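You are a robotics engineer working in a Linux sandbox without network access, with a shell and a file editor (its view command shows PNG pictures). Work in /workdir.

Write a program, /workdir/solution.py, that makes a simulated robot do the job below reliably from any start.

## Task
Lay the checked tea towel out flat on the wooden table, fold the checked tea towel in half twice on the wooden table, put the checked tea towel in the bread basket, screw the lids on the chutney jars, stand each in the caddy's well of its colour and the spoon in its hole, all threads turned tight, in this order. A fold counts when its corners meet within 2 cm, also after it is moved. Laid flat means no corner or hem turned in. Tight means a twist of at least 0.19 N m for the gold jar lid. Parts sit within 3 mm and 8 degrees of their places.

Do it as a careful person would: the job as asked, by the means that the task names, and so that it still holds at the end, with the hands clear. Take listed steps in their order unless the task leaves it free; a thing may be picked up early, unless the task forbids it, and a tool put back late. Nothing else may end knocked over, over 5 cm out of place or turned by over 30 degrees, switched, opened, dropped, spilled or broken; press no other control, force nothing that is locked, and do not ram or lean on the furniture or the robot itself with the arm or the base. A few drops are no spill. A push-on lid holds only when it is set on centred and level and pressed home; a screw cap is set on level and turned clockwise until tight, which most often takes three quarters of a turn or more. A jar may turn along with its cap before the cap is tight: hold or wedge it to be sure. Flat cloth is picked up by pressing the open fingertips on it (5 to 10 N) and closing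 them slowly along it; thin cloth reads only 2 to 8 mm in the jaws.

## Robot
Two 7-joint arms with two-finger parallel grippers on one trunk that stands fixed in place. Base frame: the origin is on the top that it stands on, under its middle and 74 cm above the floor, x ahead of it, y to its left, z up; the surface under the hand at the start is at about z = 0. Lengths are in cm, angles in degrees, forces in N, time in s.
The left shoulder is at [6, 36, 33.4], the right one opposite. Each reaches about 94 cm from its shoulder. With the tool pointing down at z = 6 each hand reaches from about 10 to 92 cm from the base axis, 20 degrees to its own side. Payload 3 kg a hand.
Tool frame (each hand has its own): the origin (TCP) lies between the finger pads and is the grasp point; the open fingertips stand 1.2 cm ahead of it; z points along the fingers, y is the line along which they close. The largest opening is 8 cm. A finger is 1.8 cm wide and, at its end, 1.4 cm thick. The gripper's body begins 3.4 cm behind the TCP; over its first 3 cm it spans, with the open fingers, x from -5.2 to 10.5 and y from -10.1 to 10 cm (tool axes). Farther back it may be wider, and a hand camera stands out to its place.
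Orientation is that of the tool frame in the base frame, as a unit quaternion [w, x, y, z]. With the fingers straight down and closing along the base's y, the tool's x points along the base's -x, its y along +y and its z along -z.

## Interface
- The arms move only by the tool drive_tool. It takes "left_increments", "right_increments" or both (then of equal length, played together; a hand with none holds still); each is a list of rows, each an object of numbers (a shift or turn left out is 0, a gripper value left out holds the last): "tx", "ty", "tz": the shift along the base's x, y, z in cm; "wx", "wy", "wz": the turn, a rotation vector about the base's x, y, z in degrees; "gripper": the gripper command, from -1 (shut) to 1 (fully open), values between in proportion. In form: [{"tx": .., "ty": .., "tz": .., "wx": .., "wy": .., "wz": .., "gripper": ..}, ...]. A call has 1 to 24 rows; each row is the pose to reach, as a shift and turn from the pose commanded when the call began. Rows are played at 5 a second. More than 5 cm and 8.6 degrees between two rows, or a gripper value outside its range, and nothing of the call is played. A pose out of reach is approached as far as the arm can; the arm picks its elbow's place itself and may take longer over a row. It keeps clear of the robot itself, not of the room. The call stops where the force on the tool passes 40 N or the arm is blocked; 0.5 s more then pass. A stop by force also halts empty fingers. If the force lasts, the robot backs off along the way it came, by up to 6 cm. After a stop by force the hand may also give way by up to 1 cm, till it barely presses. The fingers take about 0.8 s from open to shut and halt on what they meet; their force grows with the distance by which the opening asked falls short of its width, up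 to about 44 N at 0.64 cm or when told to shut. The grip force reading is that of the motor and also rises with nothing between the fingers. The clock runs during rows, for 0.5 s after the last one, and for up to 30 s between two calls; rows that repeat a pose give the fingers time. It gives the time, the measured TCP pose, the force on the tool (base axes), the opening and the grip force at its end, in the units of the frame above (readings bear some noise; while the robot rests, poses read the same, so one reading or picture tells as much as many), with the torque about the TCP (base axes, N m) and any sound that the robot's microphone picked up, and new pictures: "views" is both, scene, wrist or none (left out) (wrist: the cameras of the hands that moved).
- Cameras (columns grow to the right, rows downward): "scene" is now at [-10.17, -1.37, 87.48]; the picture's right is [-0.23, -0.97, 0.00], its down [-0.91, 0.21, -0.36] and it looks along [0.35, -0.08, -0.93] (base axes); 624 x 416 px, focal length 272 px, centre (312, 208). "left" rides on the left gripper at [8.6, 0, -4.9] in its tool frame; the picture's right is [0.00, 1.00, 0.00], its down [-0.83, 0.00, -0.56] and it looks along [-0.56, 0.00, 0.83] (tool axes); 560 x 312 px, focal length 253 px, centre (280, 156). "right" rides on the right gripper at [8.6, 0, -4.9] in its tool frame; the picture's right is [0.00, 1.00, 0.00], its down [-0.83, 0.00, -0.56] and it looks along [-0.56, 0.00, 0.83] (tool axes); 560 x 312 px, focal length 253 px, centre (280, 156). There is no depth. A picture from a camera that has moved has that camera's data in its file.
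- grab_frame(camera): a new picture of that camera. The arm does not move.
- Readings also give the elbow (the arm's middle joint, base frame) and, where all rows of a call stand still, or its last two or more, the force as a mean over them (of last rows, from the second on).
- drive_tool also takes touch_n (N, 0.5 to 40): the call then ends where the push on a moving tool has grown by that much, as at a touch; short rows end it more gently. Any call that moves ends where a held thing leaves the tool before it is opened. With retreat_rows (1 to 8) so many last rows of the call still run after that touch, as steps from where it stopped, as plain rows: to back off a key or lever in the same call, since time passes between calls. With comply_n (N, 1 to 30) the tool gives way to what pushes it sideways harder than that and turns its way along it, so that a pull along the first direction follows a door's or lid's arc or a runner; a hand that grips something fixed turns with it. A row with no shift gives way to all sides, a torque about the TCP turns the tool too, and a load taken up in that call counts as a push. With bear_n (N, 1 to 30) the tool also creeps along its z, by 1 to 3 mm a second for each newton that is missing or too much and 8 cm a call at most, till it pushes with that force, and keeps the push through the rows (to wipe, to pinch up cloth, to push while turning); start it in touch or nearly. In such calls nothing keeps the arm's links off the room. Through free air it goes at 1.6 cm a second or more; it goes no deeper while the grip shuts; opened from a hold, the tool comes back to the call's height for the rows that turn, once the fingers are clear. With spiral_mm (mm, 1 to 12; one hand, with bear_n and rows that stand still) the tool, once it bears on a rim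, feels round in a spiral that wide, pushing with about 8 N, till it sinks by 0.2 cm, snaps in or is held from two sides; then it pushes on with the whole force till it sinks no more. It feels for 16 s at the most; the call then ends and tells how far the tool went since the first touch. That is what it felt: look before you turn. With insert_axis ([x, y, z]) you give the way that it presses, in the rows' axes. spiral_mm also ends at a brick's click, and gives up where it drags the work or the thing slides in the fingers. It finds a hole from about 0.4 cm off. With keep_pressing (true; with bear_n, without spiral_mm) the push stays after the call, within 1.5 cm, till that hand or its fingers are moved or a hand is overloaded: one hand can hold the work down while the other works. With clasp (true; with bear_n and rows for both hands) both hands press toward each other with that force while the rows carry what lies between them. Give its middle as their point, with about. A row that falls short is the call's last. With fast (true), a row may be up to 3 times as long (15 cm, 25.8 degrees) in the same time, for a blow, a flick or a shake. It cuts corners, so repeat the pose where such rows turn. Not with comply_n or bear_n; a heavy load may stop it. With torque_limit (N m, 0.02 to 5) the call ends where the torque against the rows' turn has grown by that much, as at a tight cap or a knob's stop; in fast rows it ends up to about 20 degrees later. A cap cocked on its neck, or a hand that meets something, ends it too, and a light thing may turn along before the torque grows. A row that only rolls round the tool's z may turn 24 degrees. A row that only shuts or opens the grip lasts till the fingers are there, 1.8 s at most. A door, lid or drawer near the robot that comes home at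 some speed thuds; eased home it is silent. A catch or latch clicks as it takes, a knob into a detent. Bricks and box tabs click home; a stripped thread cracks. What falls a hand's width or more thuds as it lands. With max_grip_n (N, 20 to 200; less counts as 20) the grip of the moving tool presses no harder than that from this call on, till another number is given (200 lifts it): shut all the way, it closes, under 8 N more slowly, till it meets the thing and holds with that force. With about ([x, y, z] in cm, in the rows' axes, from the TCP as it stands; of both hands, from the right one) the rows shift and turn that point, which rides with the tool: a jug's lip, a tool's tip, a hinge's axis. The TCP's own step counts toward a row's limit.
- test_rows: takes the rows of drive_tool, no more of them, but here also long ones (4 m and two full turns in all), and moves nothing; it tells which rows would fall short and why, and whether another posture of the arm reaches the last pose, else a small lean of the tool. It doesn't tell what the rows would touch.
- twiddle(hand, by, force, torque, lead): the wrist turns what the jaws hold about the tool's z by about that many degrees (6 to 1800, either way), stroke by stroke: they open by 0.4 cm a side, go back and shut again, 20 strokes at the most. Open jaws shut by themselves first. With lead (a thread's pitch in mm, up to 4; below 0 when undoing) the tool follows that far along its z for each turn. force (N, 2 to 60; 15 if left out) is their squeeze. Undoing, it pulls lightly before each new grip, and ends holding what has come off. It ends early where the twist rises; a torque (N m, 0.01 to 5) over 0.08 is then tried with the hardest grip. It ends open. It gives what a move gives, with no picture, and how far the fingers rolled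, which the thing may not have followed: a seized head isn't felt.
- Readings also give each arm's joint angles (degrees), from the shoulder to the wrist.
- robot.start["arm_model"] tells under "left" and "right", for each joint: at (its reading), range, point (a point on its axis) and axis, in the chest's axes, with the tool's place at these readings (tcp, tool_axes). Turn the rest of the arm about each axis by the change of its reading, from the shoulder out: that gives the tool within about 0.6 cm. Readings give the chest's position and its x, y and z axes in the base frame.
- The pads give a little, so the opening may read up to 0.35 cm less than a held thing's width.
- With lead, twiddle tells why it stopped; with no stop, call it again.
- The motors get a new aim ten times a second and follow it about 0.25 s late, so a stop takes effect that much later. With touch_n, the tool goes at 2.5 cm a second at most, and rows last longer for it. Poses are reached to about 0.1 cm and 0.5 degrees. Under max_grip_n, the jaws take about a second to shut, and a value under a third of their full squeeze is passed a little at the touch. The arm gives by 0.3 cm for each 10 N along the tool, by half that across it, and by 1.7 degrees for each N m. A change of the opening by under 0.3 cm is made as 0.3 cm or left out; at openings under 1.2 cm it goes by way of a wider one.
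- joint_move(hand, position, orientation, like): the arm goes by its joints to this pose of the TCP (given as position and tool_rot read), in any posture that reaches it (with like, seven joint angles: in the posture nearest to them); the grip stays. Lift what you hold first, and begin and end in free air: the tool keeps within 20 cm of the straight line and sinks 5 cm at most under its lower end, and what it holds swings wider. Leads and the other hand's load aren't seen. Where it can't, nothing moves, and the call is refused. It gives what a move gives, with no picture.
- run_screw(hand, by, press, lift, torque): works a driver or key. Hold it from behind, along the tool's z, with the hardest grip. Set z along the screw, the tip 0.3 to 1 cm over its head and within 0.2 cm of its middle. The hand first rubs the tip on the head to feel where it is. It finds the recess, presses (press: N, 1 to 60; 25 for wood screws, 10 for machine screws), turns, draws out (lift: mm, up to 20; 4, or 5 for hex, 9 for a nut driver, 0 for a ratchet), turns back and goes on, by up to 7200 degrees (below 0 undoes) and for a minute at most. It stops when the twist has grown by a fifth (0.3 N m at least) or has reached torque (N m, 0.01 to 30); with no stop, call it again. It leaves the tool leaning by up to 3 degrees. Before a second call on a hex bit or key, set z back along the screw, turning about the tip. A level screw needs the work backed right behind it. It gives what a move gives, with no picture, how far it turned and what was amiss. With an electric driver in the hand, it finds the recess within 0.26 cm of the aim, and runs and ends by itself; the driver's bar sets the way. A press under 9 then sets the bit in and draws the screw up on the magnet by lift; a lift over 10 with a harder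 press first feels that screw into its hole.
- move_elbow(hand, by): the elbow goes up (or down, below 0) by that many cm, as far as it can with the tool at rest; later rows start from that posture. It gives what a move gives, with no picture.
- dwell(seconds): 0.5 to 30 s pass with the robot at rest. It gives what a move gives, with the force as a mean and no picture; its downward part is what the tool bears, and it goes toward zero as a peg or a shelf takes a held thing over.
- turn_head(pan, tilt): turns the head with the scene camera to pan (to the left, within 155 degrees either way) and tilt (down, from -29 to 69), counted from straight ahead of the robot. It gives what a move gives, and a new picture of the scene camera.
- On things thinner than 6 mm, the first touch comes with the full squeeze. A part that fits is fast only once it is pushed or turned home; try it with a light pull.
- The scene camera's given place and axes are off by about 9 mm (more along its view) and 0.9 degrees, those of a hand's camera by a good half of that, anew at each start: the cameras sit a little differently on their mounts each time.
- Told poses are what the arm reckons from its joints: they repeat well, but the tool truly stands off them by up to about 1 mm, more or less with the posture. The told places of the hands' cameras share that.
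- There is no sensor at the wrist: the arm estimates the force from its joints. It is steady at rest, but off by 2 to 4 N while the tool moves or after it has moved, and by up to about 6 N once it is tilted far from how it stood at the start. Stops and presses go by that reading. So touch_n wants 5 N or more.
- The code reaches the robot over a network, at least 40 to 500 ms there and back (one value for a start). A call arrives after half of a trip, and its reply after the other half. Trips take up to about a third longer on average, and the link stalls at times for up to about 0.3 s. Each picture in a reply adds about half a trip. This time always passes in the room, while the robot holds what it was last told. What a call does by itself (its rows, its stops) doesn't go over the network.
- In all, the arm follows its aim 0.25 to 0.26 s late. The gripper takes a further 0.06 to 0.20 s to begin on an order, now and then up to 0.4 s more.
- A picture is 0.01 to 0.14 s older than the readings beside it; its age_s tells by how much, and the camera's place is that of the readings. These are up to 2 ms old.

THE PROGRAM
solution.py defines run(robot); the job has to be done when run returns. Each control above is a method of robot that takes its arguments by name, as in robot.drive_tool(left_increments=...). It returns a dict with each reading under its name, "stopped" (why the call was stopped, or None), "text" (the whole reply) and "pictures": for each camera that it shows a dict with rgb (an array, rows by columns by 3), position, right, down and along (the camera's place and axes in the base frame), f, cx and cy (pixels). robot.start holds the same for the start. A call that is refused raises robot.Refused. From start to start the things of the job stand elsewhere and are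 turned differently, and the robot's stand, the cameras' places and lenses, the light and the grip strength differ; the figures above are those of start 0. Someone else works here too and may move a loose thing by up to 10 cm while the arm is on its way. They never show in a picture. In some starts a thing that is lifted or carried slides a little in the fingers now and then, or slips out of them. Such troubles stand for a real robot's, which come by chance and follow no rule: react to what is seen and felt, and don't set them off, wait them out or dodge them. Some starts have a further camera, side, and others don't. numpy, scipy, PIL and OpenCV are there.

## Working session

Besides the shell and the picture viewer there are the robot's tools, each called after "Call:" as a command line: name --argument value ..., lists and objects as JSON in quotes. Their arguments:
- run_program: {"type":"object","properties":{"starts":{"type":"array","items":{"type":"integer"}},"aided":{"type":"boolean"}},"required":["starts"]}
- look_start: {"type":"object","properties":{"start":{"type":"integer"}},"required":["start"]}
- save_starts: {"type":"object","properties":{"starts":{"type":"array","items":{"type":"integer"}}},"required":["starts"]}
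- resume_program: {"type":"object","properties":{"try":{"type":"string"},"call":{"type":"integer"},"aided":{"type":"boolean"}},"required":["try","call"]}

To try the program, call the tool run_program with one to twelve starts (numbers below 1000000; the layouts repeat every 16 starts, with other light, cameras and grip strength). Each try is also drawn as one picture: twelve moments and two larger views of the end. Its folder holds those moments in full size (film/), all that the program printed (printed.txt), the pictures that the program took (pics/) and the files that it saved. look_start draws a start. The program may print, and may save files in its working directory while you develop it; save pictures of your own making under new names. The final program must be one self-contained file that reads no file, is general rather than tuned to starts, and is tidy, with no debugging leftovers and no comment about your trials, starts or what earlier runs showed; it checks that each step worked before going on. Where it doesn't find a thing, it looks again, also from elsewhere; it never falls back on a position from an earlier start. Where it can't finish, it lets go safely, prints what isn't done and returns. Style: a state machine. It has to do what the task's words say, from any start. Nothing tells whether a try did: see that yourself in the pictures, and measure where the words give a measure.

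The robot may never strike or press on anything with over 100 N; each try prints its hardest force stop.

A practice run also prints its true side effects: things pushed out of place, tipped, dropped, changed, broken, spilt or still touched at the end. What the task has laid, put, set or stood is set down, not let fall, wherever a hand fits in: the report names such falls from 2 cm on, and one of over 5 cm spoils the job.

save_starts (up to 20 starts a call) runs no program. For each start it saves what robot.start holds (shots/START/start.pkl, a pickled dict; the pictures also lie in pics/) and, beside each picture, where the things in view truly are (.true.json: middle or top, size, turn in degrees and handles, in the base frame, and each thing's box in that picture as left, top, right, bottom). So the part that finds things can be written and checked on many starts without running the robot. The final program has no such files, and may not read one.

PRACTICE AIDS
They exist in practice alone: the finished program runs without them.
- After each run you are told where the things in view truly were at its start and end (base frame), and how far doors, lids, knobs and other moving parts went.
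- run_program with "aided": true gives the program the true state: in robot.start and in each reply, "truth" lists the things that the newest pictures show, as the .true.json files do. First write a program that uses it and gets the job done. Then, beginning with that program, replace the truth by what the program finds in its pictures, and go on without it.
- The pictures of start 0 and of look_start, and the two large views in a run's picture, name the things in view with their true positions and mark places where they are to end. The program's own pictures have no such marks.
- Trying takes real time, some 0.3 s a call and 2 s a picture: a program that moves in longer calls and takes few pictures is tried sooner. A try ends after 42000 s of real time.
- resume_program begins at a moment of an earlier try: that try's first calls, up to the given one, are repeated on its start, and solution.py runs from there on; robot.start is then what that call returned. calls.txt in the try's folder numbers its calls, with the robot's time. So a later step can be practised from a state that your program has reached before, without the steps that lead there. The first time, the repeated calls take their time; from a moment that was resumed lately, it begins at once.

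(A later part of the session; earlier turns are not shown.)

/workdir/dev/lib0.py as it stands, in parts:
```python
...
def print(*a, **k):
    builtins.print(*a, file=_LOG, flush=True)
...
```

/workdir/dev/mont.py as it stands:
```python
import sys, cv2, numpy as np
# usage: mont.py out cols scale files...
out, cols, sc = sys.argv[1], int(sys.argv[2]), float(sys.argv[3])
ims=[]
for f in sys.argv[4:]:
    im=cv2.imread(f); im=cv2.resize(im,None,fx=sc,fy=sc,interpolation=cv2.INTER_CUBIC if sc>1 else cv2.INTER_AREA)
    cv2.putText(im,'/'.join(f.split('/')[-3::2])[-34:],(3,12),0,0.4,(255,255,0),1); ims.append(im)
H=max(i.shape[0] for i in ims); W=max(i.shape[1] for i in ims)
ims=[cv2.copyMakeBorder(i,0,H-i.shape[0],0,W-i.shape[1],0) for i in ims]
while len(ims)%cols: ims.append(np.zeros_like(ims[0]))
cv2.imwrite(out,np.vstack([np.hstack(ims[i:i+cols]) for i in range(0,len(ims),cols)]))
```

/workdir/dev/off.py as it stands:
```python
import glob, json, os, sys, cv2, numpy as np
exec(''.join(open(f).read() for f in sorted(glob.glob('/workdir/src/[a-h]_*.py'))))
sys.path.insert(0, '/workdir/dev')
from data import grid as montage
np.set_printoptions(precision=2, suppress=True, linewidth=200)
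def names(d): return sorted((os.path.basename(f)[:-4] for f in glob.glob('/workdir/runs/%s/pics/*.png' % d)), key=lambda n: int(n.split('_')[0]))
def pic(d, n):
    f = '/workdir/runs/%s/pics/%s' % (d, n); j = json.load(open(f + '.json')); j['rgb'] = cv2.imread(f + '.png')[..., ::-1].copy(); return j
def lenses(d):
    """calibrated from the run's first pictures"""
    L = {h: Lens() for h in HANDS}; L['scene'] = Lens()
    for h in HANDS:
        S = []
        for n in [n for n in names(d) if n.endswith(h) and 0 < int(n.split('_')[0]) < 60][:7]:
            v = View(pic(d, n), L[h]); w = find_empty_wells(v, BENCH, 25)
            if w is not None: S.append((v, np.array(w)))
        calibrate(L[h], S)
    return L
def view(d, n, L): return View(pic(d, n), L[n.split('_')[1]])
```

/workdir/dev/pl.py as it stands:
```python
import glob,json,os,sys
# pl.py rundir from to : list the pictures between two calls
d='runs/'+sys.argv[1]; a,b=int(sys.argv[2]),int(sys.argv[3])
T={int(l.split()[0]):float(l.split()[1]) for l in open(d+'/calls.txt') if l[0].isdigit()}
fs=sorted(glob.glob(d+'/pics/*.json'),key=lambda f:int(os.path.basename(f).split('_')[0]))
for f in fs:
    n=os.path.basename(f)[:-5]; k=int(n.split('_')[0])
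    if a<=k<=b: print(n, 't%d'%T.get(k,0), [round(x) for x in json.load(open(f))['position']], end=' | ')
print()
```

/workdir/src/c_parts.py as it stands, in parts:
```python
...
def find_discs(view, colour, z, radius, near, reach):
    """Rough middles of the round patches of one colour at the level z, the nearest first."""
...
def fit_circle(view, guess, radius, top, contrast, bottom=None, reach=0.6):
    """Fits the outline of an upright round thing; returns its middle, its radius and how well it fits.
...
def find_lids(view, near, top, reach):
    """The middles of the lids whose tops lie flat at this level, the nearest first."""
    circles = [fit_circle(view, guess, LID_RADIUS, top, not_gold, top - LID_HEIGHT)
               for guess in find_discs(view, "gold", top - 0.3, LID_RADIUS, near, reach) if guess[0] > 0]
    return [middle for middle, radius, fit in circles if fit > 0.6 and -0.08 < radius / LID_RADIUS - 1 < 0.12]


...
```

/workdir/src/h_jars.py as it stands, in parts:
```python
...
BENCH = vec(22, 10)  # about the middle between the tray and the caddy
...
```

Call:
run_program --starts '[65,66,67,68,69,70,72,74]' --aided true

```text
start 65: the program ran to its end; ended at 1116 s after 1025 calls; force stops 0; side effects: none; picture: runs/192_start65/film.png
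truly, at the start (base frame, cm): checked tea towel middle [22.6, -24.2, 1.8], its own corners [[19.6, -16.6, 0.1], [14.1, -22.2, 2.0], [29.0, -35.4, 0.3], [36.9, -20.6, 0.1]], 31% lying open; wooden table top [36.9, -26.2, 0.0], turned -90.0 degrees; wooden caddy middle [23.9, 1.7, 1.2], turned -74.0 degrees; cilantro chutney jar middle [30.9, 18.0, 3.0], turned -93.0 degrees; tomato chutney jar middle [23.2, 18.5, 3.0], turned -93.0 degrees; chutney spoon middle [19.1, 15.5, 6.3], turned -93.0 degrees; gold jar lid middle [15.4, 18.9, 1.1], turned -93.0 degrees; gold jar lid middle [7.6, 19.4, 1.1], turned -93.0 degrees; leaflet middle [63.5, -19.4, 13.3], turned -84.0 degrees; bread basket middle [16.4, -58.5, 2.0], turned -92.0 degrees
truly, at the end (base frame, cm): checked tea towel middle [22.6, -24.2, 1.8], its own corners [[19.6, -16.6, 0.1], [14.1, -22.2, 2.0], [29.0, -35.4, 0.3], [36.9, -20.6, 0.1]], 31% lying open; wooden table top [36.9, -26.2, 0.0], turned -90.0 degrees; wooden caddy middle [23.9, 1.7, 1.2], turned -74.0 degrees; cilantro chutney jar middle [30.9, 18.0, 3.0], turned -93.0 degrees; tomato chutney jar middle [23.2, 18.5, 3.0], turned -93.0 degrees; chutney spoon middle [19.1, 15.5, 6.3], turned -93.0 degrees; gold jar lid middle [15.4, 18.9, 1.1], turned -93.0 degrees; gold jar lid middle [7.6, 19.4, 1.1], turned -93.0 degrees; bread basket middle [16.4, -58.5, 2.0], turned -92.0 degrees; leaflet middle [63.5, -19.4, 13.3], turned -84.0 degrees; narrow dish middle [19.3, 18.7, 1.3], turned -93.0 degrees

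start 66: the program ran to its end; ended at 1415 s after 1028 calls; force stops 0; side effects: none; picture: runs/192_start66/film.png
truly, at the start (base frame, cm): checked tea towel middle [22.6, -24.2, 1.8], its own corners [[19.6, -16.6, 0.1], [14.1, -22.2, 2.0], [29.0, -35.4, 0.3], [36.9, -20.6, 0.1]], 31% lying open; wooden table top [36.9, -26.2, 0.0], turned -90.0 degrees; bread basket top [21.6, -57.0, 0.5], turned -86.0 degrees; wooden caddy middle [20.5, 4.9, 1.2], turned -80.0 degrees; cilantro chutney jar middle [31.1, 20.7, 3.0], turned -82.0 degrees; tomato chutney jar middle [23.4, 19.6, 3.0], turned -82.0 degrees; chutney spoon middle [19.9, 15.9, 6.3], turned -82.0 degrees; gold jar lid middle [15.6, 18.5, 1.1], turned -82.0 degrees; gold jar lid middle [7.9, 17.4, 1.1], turned -82.0 degrees; leaflet middle [62.4, -21.5, 13.3], turned -91.0 degrees; bread basket middle [21.6, -57.0, 2.0], turned -86.0 degrees
truly, at the end (base frame, cm): checked tea towel middle [22.6, -24.2, 1.8], its own corners [[19.6, -16.6, 0.1], [14.1, -22.2, 2.0], [29.0, -35.4, 0.3], [36.9, -20.6, 0.1]], 31% lying open; wooden table top [36.9, -26.2, 0.0], turned -90.0 degrees; bread basket top [21.6, -57.0, 0.5], turned -86.0 degrees; wooden caddy middle [20.5, 4.9, 1.2], turned -80.0 degrees; cilantro chutney jar middle [31.1, 20.7, 3.0], turned -82.0 degrees; tomato chutney jar middle [23.4, 19.6, 3.0], turned -82.0 degrees; chutney spoon middle [19.9, 15.9, 6.3], turned -82.0 degrees; gold jar lid middle [15.6, 18.5, 1.1], turned -82.0 degrees; gold jar lid middle [7.9, 17.4, 1.1], turned -82.0 degrees; bread basket middle [21.6, -57.0, 2.0], turned -86.0 degrees; leaflet middle [62.4, -21.5, 13.3], turned -91.0 degrees; narrow dish middle [19.5, 19.1, 1.3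], turned -82.0 degrees

start 67: the program ran to its end; ended at 1151 s after 1028 calls; force stops 0; side effects: none; picture: runs/192_start67/film.png
truly, at the start (base frame, cm): checked tea towel middle [22.6, -24.2, 1.8], its own corners [[19.6, -16.6, 0.1], [14.1, -22.2, 2.0], [29.0, -35.4, 0.3], [36.9, -20.6, 0.1]], 31% lying open; wooden table top [36.9, -26.2, 0.0], turned -90.0 degrees; wooden caddy middle [20.5, 2.7, 1.2], turned -87.0 degrees; cilantro chutney jar middle [31.0, 18.0, 3.0], turned -86.0 degrees; tomato chutney jar middle [23.2, 17.5, 3.0], turned -86.0 degrees; chutney spoon middle [19.5, 14.1, 6.3], turned -86.0 degrees; gold jar lid middle [15.4, 17.0, 1.1], turned -86.0 degrees; gold jar lid middle [7.7, 16.5, 1.1], turned -86.0 degrees; leaflet middle [65.6, -25.3, 13.3], turned -88.0 degrees; bread basket middle [21.6, -57.3, 2.0], turned -91.0 degrees
truly, at the end (base frame, cm): checked tea towel middle [22.6, -24.2, 1.8], its own corners [[19.6, -16.6, 0.1], [14.1, -22.2, 2.0], [29.0, -35.4, 0.3], [36.9, -20.6, 0.1]], 31% lying open; wooden table top [36.9, -26.2, 0.0], turned -90.0 degrees; wooden caddy middle [20.5, 2.7, 1.2], turned -87.0 degrees; cilantro chutney jar middle [31.0, 18.0, 3.0], turned -86.0 degrees; tomato chutney jar middle [23.2, 17.5, 3.0], turned -86.0 degrees; chutney spoon middle [19.5, 14.1, 6.3], turned -86.0 degrees; gold jar lid middle [15.4, 17.0, 1.1], turned -86.0 degrees; gold jar lid middle [7.7, 16.5, 1.1], turned -86.0 degrees; bread basket middle [21.6, -57.3, 2.0], turned -91.0 degrees; narrow dish middle [19.3, 17.3, 1.3], turned -86.0 degrees; leaflet middle [65.6, -25.3, 13.3], turned -88.0 degrees

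start 68: the program ran to its end; ended at 1145 s after 1024 calls; force stops 0; side effects: none; picture: runs/192_start68/film.png
truly, at the start (base frame, cm): checked tea towel middle [22.6, -24.2, 1.8], its own corners [[19.6, -16.6, 0.1], [14.1, -22.2, 2.0], [29.0, -35.4, 0.3], [36.9, -20.6, 0.1]], 31% lying open; wooden table top [36.9, -26.2, 0.0], turned -90.0 degrees; wooden caddy middle [23.6, 2.9, 1.2], turned -89.0 degrees; cilantro chutney jar middle [30.8, 17.1, 3.0], turned -97.0 degrees; tomato chutney jar middle [23.0, 18.1, 3.0], turned -97.0 degrees; chutney spoon middle [18.8, 15.4, 6.3], turned -97.0 degrees; gold jar lid middle [15.3, 19.1, 1.1], turned -97.0 degrees; gold jar lid middle [7.6, 20.1, 1.1], turned -97.0 degrees; leaflet middle [64.7, -18.5, 13.3], turned -90.0 degrees; bread basket middle [20.5, -56.4, 2.0], turned -84.0 degrees
truly, at the end (base frame, cm): checked tea towel middle [22.6, -24.2, 1.8], its own corners [[19.6, -16.6, 0.1], [14.1, -22.2, 2.0], [29.0, -35.4, 0.3], [36.9, -20.6, 0.1]], 31% lying open; wooden table top [36.9, -26.2, 0.0], turned -90.0 degrees; wooden caddy middle [23.6, 2.9, 1.2], turned -89.0 degrees; cilantro chutney jar middle [30.8, 17.1, 3.0], turned -97.0 degrees; tomato chutney jar middle [23.0, 18.1, 3.0], turned -97.0 degrees; chutney spoon middle [18.8, 15.4, 6.3], turned -97.0 degrees; gold jar lid middle [15.3, 19.1, 1.1], turned -97.0 degrees; gold jar lid middle [7.6, 20.1, 1.1], turned -97.0 degrees; bread basket middle [20.5, -56.4, 2.0], turned -84.0 degrees; leaflet middle [64.7, -18.5, 13.3], turned -90.0 degrees; narrow dish middle [19.2, 18.6, 1.3], turned -97.0 degrees

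start 69: the program ran to its end; ended at 1041 s after 1032 calls; force stops 0; side effects: none; picture: runs/192_start69/film.png
truly, at the start (base frame, cm): checked tea towel middle [22.6, -24.2, 1.8], its own corners [[19.6, -16.6, 0.1], [14.1, -22.2, 2.0], [29.0, -35.4, 0.3], [36.9, -20.6, 0.1]], 31% lying open; wooden table top [36.9, -26.2, 0.0], turned -90.0 degrees; wooden caddy middle [19.7, 2.0, 1.2], turned -118.0 degrees; cilantro chutney jar middle [31.1, 17.5, 3.0], turned -90.0 degrees; tomato chutney jar middle [23.3, 17.5, 3.0], turned -90.0 degrees; chutney spoon middle [19.4, 14.3, 6.3], turned -90.0 degrees; gold jar lid middle [15.5, 17.5, 1.1], turned -90.0 degrees; gold jar lid middle [7.7, 17.5, 1.1], turned -90.0 degrees; leaflet middle [63.0, -19.5, 13.3], turned -85.0 degrees; bread basket middle [17.9, -57.8, 2.0], turned -83.0 degrees
truly, at the end (base frame, cm): checked tea towel middle [22.6, -24.2, 1.8], its own corners [[19.6, -16.6, 0.1], [14.1, -22.2, 2.0], [29.0, -35.4, 0.3], [36.9, -20.6, 0.1]], 31% lying open; wooden table top [36.9, -26.2, 0.0], turned -90.0 degrees; wooden caddy middle [19.7, 2.0, 1.2], turned -118.0 degrees; cilantro chutney jar middle [31.1, 17.5, 3.0], turned -90.0 degrees; tomato chutney jar middle [23.3, 17.5, 3.0], turned -90.0 degrees; chutney spoon middle [19.4, 14.3, 6.3], turned -90.0 degrees; gold jar lid middle [15.5, 17.5, 1.1], turned -90.0 degrees; gold jar lid middle [7.7, 17.5, 1.1], turned -90.0 degrees; bread basket middle [17.9, -57.8, 2.0], turned -83.0 degrees; leaflet middle [63.0, -19.5, 13.3], turned -85.0 degrees; narrow dish middle [19.4, 17.5, 1.3], turned -90.0 degrees

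start 70: the program ran to its end; ended at 1049 s after 1030 calls; force stops 0; side effects: none; picture: runs/192_start70/film.png
truly, at the start (base frame, cm): checked tea towel middle [22.6, -24.2, 1.8], its own corners [[19.6, -16.6, 0.1], [14.1, -22.2, 2.0], [29.0, -35.4, 0.3], [36.9, -20.6, 0.1]], 31% lying open; wooden table top [36.9, -26.2, 0.0], turned -90.0 degrees; wooden caddy middle [20.6, 4.2, 1.2], turned -80.0 degrees; cilantro chutney jar middle [31.3, 18.7, 3.0], turned -92.0 degrees; tomato chutney jar middle [23.5, 18.9, 3.0], turned -92.0 degrees; chutney spoon middle [19.5, 15.8, 6.3], turned -92.0 degrees; gold jar lid middle [15.7, 19.1, 1.1], turned -92.0 degrees; gold jar lid middle [7.9, 19.3, 1.1], turned -92.0 degrees; leaflet middle [63.0, -21.8, 13.3], turned -87.0 degrees; bread basket middle [22.2, -57.5, 2.0], turned -87.0 degrees
truly, at the end (base frame, cm): checked tea towel middle [22.6, -24.2, 1.8], its own corners [[19.6, -16.6, 0.1], [14.1, -22.2, 2.0], [29.0, -35.4, 0.3], [36.9, -20.6, 0.1]], 31% lying open; wooden table top [36.9, -26.2, 0.0], turned -90.0 degrees; wooden caddy middle [20.6, 4.2, 1.2], turned -80.0 degrees; cilantro chutney jar middle [31.3, 18.7, 3.0], turned -92.0 degrees; tomato chutney jar middle [23.5, 18.9, 3.0], turned -92.0 degrees; chutney spoon middle [19.5, 15.8, 6.3], turned -92.0 degrees; gold jar lid middle [15.7, 19.1, 1.1], turned -92.0 degrees; gold jar lid middle [7.9, 19.3, 1.1], turned -92.0 degrees; bread basket middle [22.2, -57.5, 2.0], turned -87.0 degrees; leaflet middle [63.0, -21.8, 13.3], turned -87.0 degrees; narrow dish middle [19.6, 19.0, 1.3], turned -92.0 degrees

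start 72: the program ran to its end; ended at 1104 s after 1024 calls; force stops 0; side effects: none; picture: runs/192_start72/film.png
truly, at the start (base frame, cm): checked tea towel middle [22.6, -24.2, 1.8], its own corners [[19.6, -16.6, 0.1], [14.1, -22.2, 2.0], [29.0, -35.4, 0.3], [36.9, -20.6, 0.1]], 31% lying open; wooden table top [36.9, -26.2, 0.0], turned -90.0 degrees; bread basket top [20.0, -59.3, 0.5], turned -90.0 degrees; wooden caddy middle [23.3, 1.8, 1.2], turned -78.0 degrees; cilantro chutney jar middle [31.3, 21.7, 3.0], turned -84.0 degrees; tomato chutney jar middle [23.5, 20.9, 3.0], turned -84.0 degrees; chutney spoon middle [19.9, 17.3, 6.3], turned -84.0 degrees; gold jar lid middle [15.7, 20.1, 1.1], turned -84.0 degrees; gold jar lid middle [8.0, 19.3, 1.1], turned -84.0 degrees; leaflet middle [65.6, -23.4, 13.3], turned -94.0 degrees; bread basket middle [20.0, -59.3, 2.0], turned -90.0 degrees
truly, at the end (base frame, cm): checked tea towel middle [22.6, -24.2, 1.8], its own corners [[19.6, -16.6, 0.1], [14.1, -22.2, 2.0], [29.0, -35.4, 0.3], [36.9, -20.6, 0.1]], 31% lying open; wooden table top [36.9, -26.2, 0.0], turned -90.0 degrees; bread basket top [20.0, -59.3, 0.5], turned -90.0 degrees; wooden caddy middle [23.3, 1.8, 1.2], turned -78.0 degrees; cilantro chutney jar middle [31.3, 21.7, 3.0], turned -84.0 degrees; tomato chutney jar middle [23.5, 20.9, 3.0], turned -84.0 degrees; chutney spoon middle [19.9, 17.3, 6.3], turned -84.0 degrees; gold jar lid middle [15.7, 20.1, 1.1], turned -84.0 degrees; gold jar lid middle [8.0, 19.3, 1.1], turned -84.0 degrees; bread basket middle [20.0, -59.3, 2.0], turned -90.0 degrees; narrow dish middle [19.6, 20.5, 1.3], turned -84.0 degrees; leaflet middle [65.6, -23.4, 13.3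], turned -94.0 degrees

start 74: the program ran to its end; ended at 1300 s after 1032 calls; force stops 0; side effects: none; picture: runs/192_start74/film.png
truly, at the start (base frame, cm): checked tea towel middle [22.6, -24.2, 1.8], its own corners [[19.6, -16.6, 0.1], [14.1, -22.2, 2.0], [29.0, -35.4, 0.3], [36.9, -20.6, 0.1]], 31% lying open; wooden table top [36.9, -26.2, 0.0], turned -90.0 degrees; wooden caddy middle [24.1, 3.7, 1.2], turned -100.0 degrees; cilantro chutney jar middle [31.3, 16.7, 3.0], turned -95.0 degrees; tomato chutney jar middle [23.5, 17.3, 3.0], turned -95.0 degrees; chutney spoon middle [19.3, 14.5, 6.3], turned -95.0 degrees; gold jar lid middle [15.7, 18.0, 1.1], turned -95.0 degrees; gold jar lid middle [8.0, 18.6, 1.1], turned -95.0 degrees; leaflet middle [66.2, -22.7, 13.3], turned -88.0 degrees; bread basket middle [21.6, -58.2, 2.0], turned -94.0 degrees
truly, at the end (base frame, cm): checked tea towel middle [22.6, -24.2, 1.8], its own corners [[19.6, -16.6, 0.1], [14.1, -22.2, 2.0], [29.0, -35.4, 0.3], [36.9, -20.6, 0.1]], 31% lying open; wooden table top [36.9, -26.2, 0.0], turned -90.0 degrees; wooden caddy middle [24.1, 3.7, 1.2], turned -100.0 degrees; cilantro chutney jar middle [31.3, 16.7, 3.0], turned -95.0 degrees; tomato chutney jar middle [23.5, 17.3, 3.0], turned -95.0 degrees; chutney spoon middle [19.3, 14.5, 6.3], turned -95.0 degrees; gold jar lid middle [15.7, 18.0, 1.1], turned -95.0 degrees; gold jar lid middle [8.0, 18.6, 1.1], turned -95.0 degrees; bread basket middle [21.6, -58.2, 2.0], turned -94.0 degrees; narrow dish middle [19.6, 17.7, 1.3], turned -95.0 degrees; leaflet middle [66.2, -22.7, 13.3], turned -88.0 degrees
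```

```bash
cd /workdir; grep -v noreach runs/192_start65/log.txt | head -5 | cut -c1-200; python3 dev/pl.py 192_start65 45 80; cat > /tmp/t.py <<'EOF'
exec(open('/workdir/dev/off.py').read())
d='192_start65'; L=lenses(d); n=[n for n in names(d) if 50<int(n[:3])<75]
for k in n:
    v=view(d,k,L); print(k, v.position, find_lids(v,BENCH,1.8,30), [ (g,fit_circle(v,g,2.7,1.8,not_gold,.4)) for g in find_discs(v,'gold',1.5,2.7,BENCH,30)])
EOF
python3 /tmp/t.py
```

```text
get_ready green 0.0 call 0
SETBACK get_ready a lid is not to be seen
[array([-0.16, -0.04, -0.8 , -0.07,  0.22, -0.31]), array([-0.82, -0.08,  0.67, -0.06, -0.26,  0.51])]
get_ready green 69.1 call 64
SETBACK get_ready a lid is not to be seen
047_left t51 [17, 8, 24] | 051_left t59 [28, 1, 34] | 054_left t61 [24, 2, 23] | 061_left t66 [22, 10, 36] | 065_left t73 [28, 1, 36] | 068_left t78 [29, 17, 36] | 071_left t82 [18, 5, 36] | 075_left t85 [40, 10, 36] | 080_right t89 [22, 10, 36] | 
051_left [27.96  0.93 34.77] [array([15.35, 19.07])] [(array([15.25, 19.  ]), (array([15.35, 19.07]), np.float64(2.6462445984546097), 0.8611111111111112))]
054_left [24.05  1.63 23.81] [array([15.22, 19.15]), array([ 7.43, 19.51])] [(array([15.1 , 19.15]), (array([15.22, 19.15]), np.float64(2.6417426513234985), 0.7638888888888888)), (array([ 7.9 , 18.85]), (array([ 7.43, 19.51]), np.float64(2.5102195855489016), 0.625))]
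061_left [21.79  9.91 36.81] [array([15.3 , 18.98])] [(array([15.25, 19.  ]), (array([15.3 , 18.98]), np.float64(2.658018992602691), 0.8888888888888888))]
065_left [27.97  1.14 36.73] [] []
068_left [28.74 17.02 36.85] [array([15.25, 18.9 ])] [(array([15.25, 18.85]), (array([15.25, 18.9 ]), np.float64(2.6441636072973536), 1.0))]
071_left [17.82  5.02 36.74] [array([15.3 , 19.03])] [(array([15.25, 19.  ]), (array([15.3 , 19.03]), np.float64(2.677040388018807), 1.0))]
```

```bash
cd /workdir && P=runs/192_start65/pics; python3 dev/mont.py /tmp/m.png 3 0.8 $P/{061,065,068,071,075}_left.png $P/080_right.png
```

```text
(no output)
```

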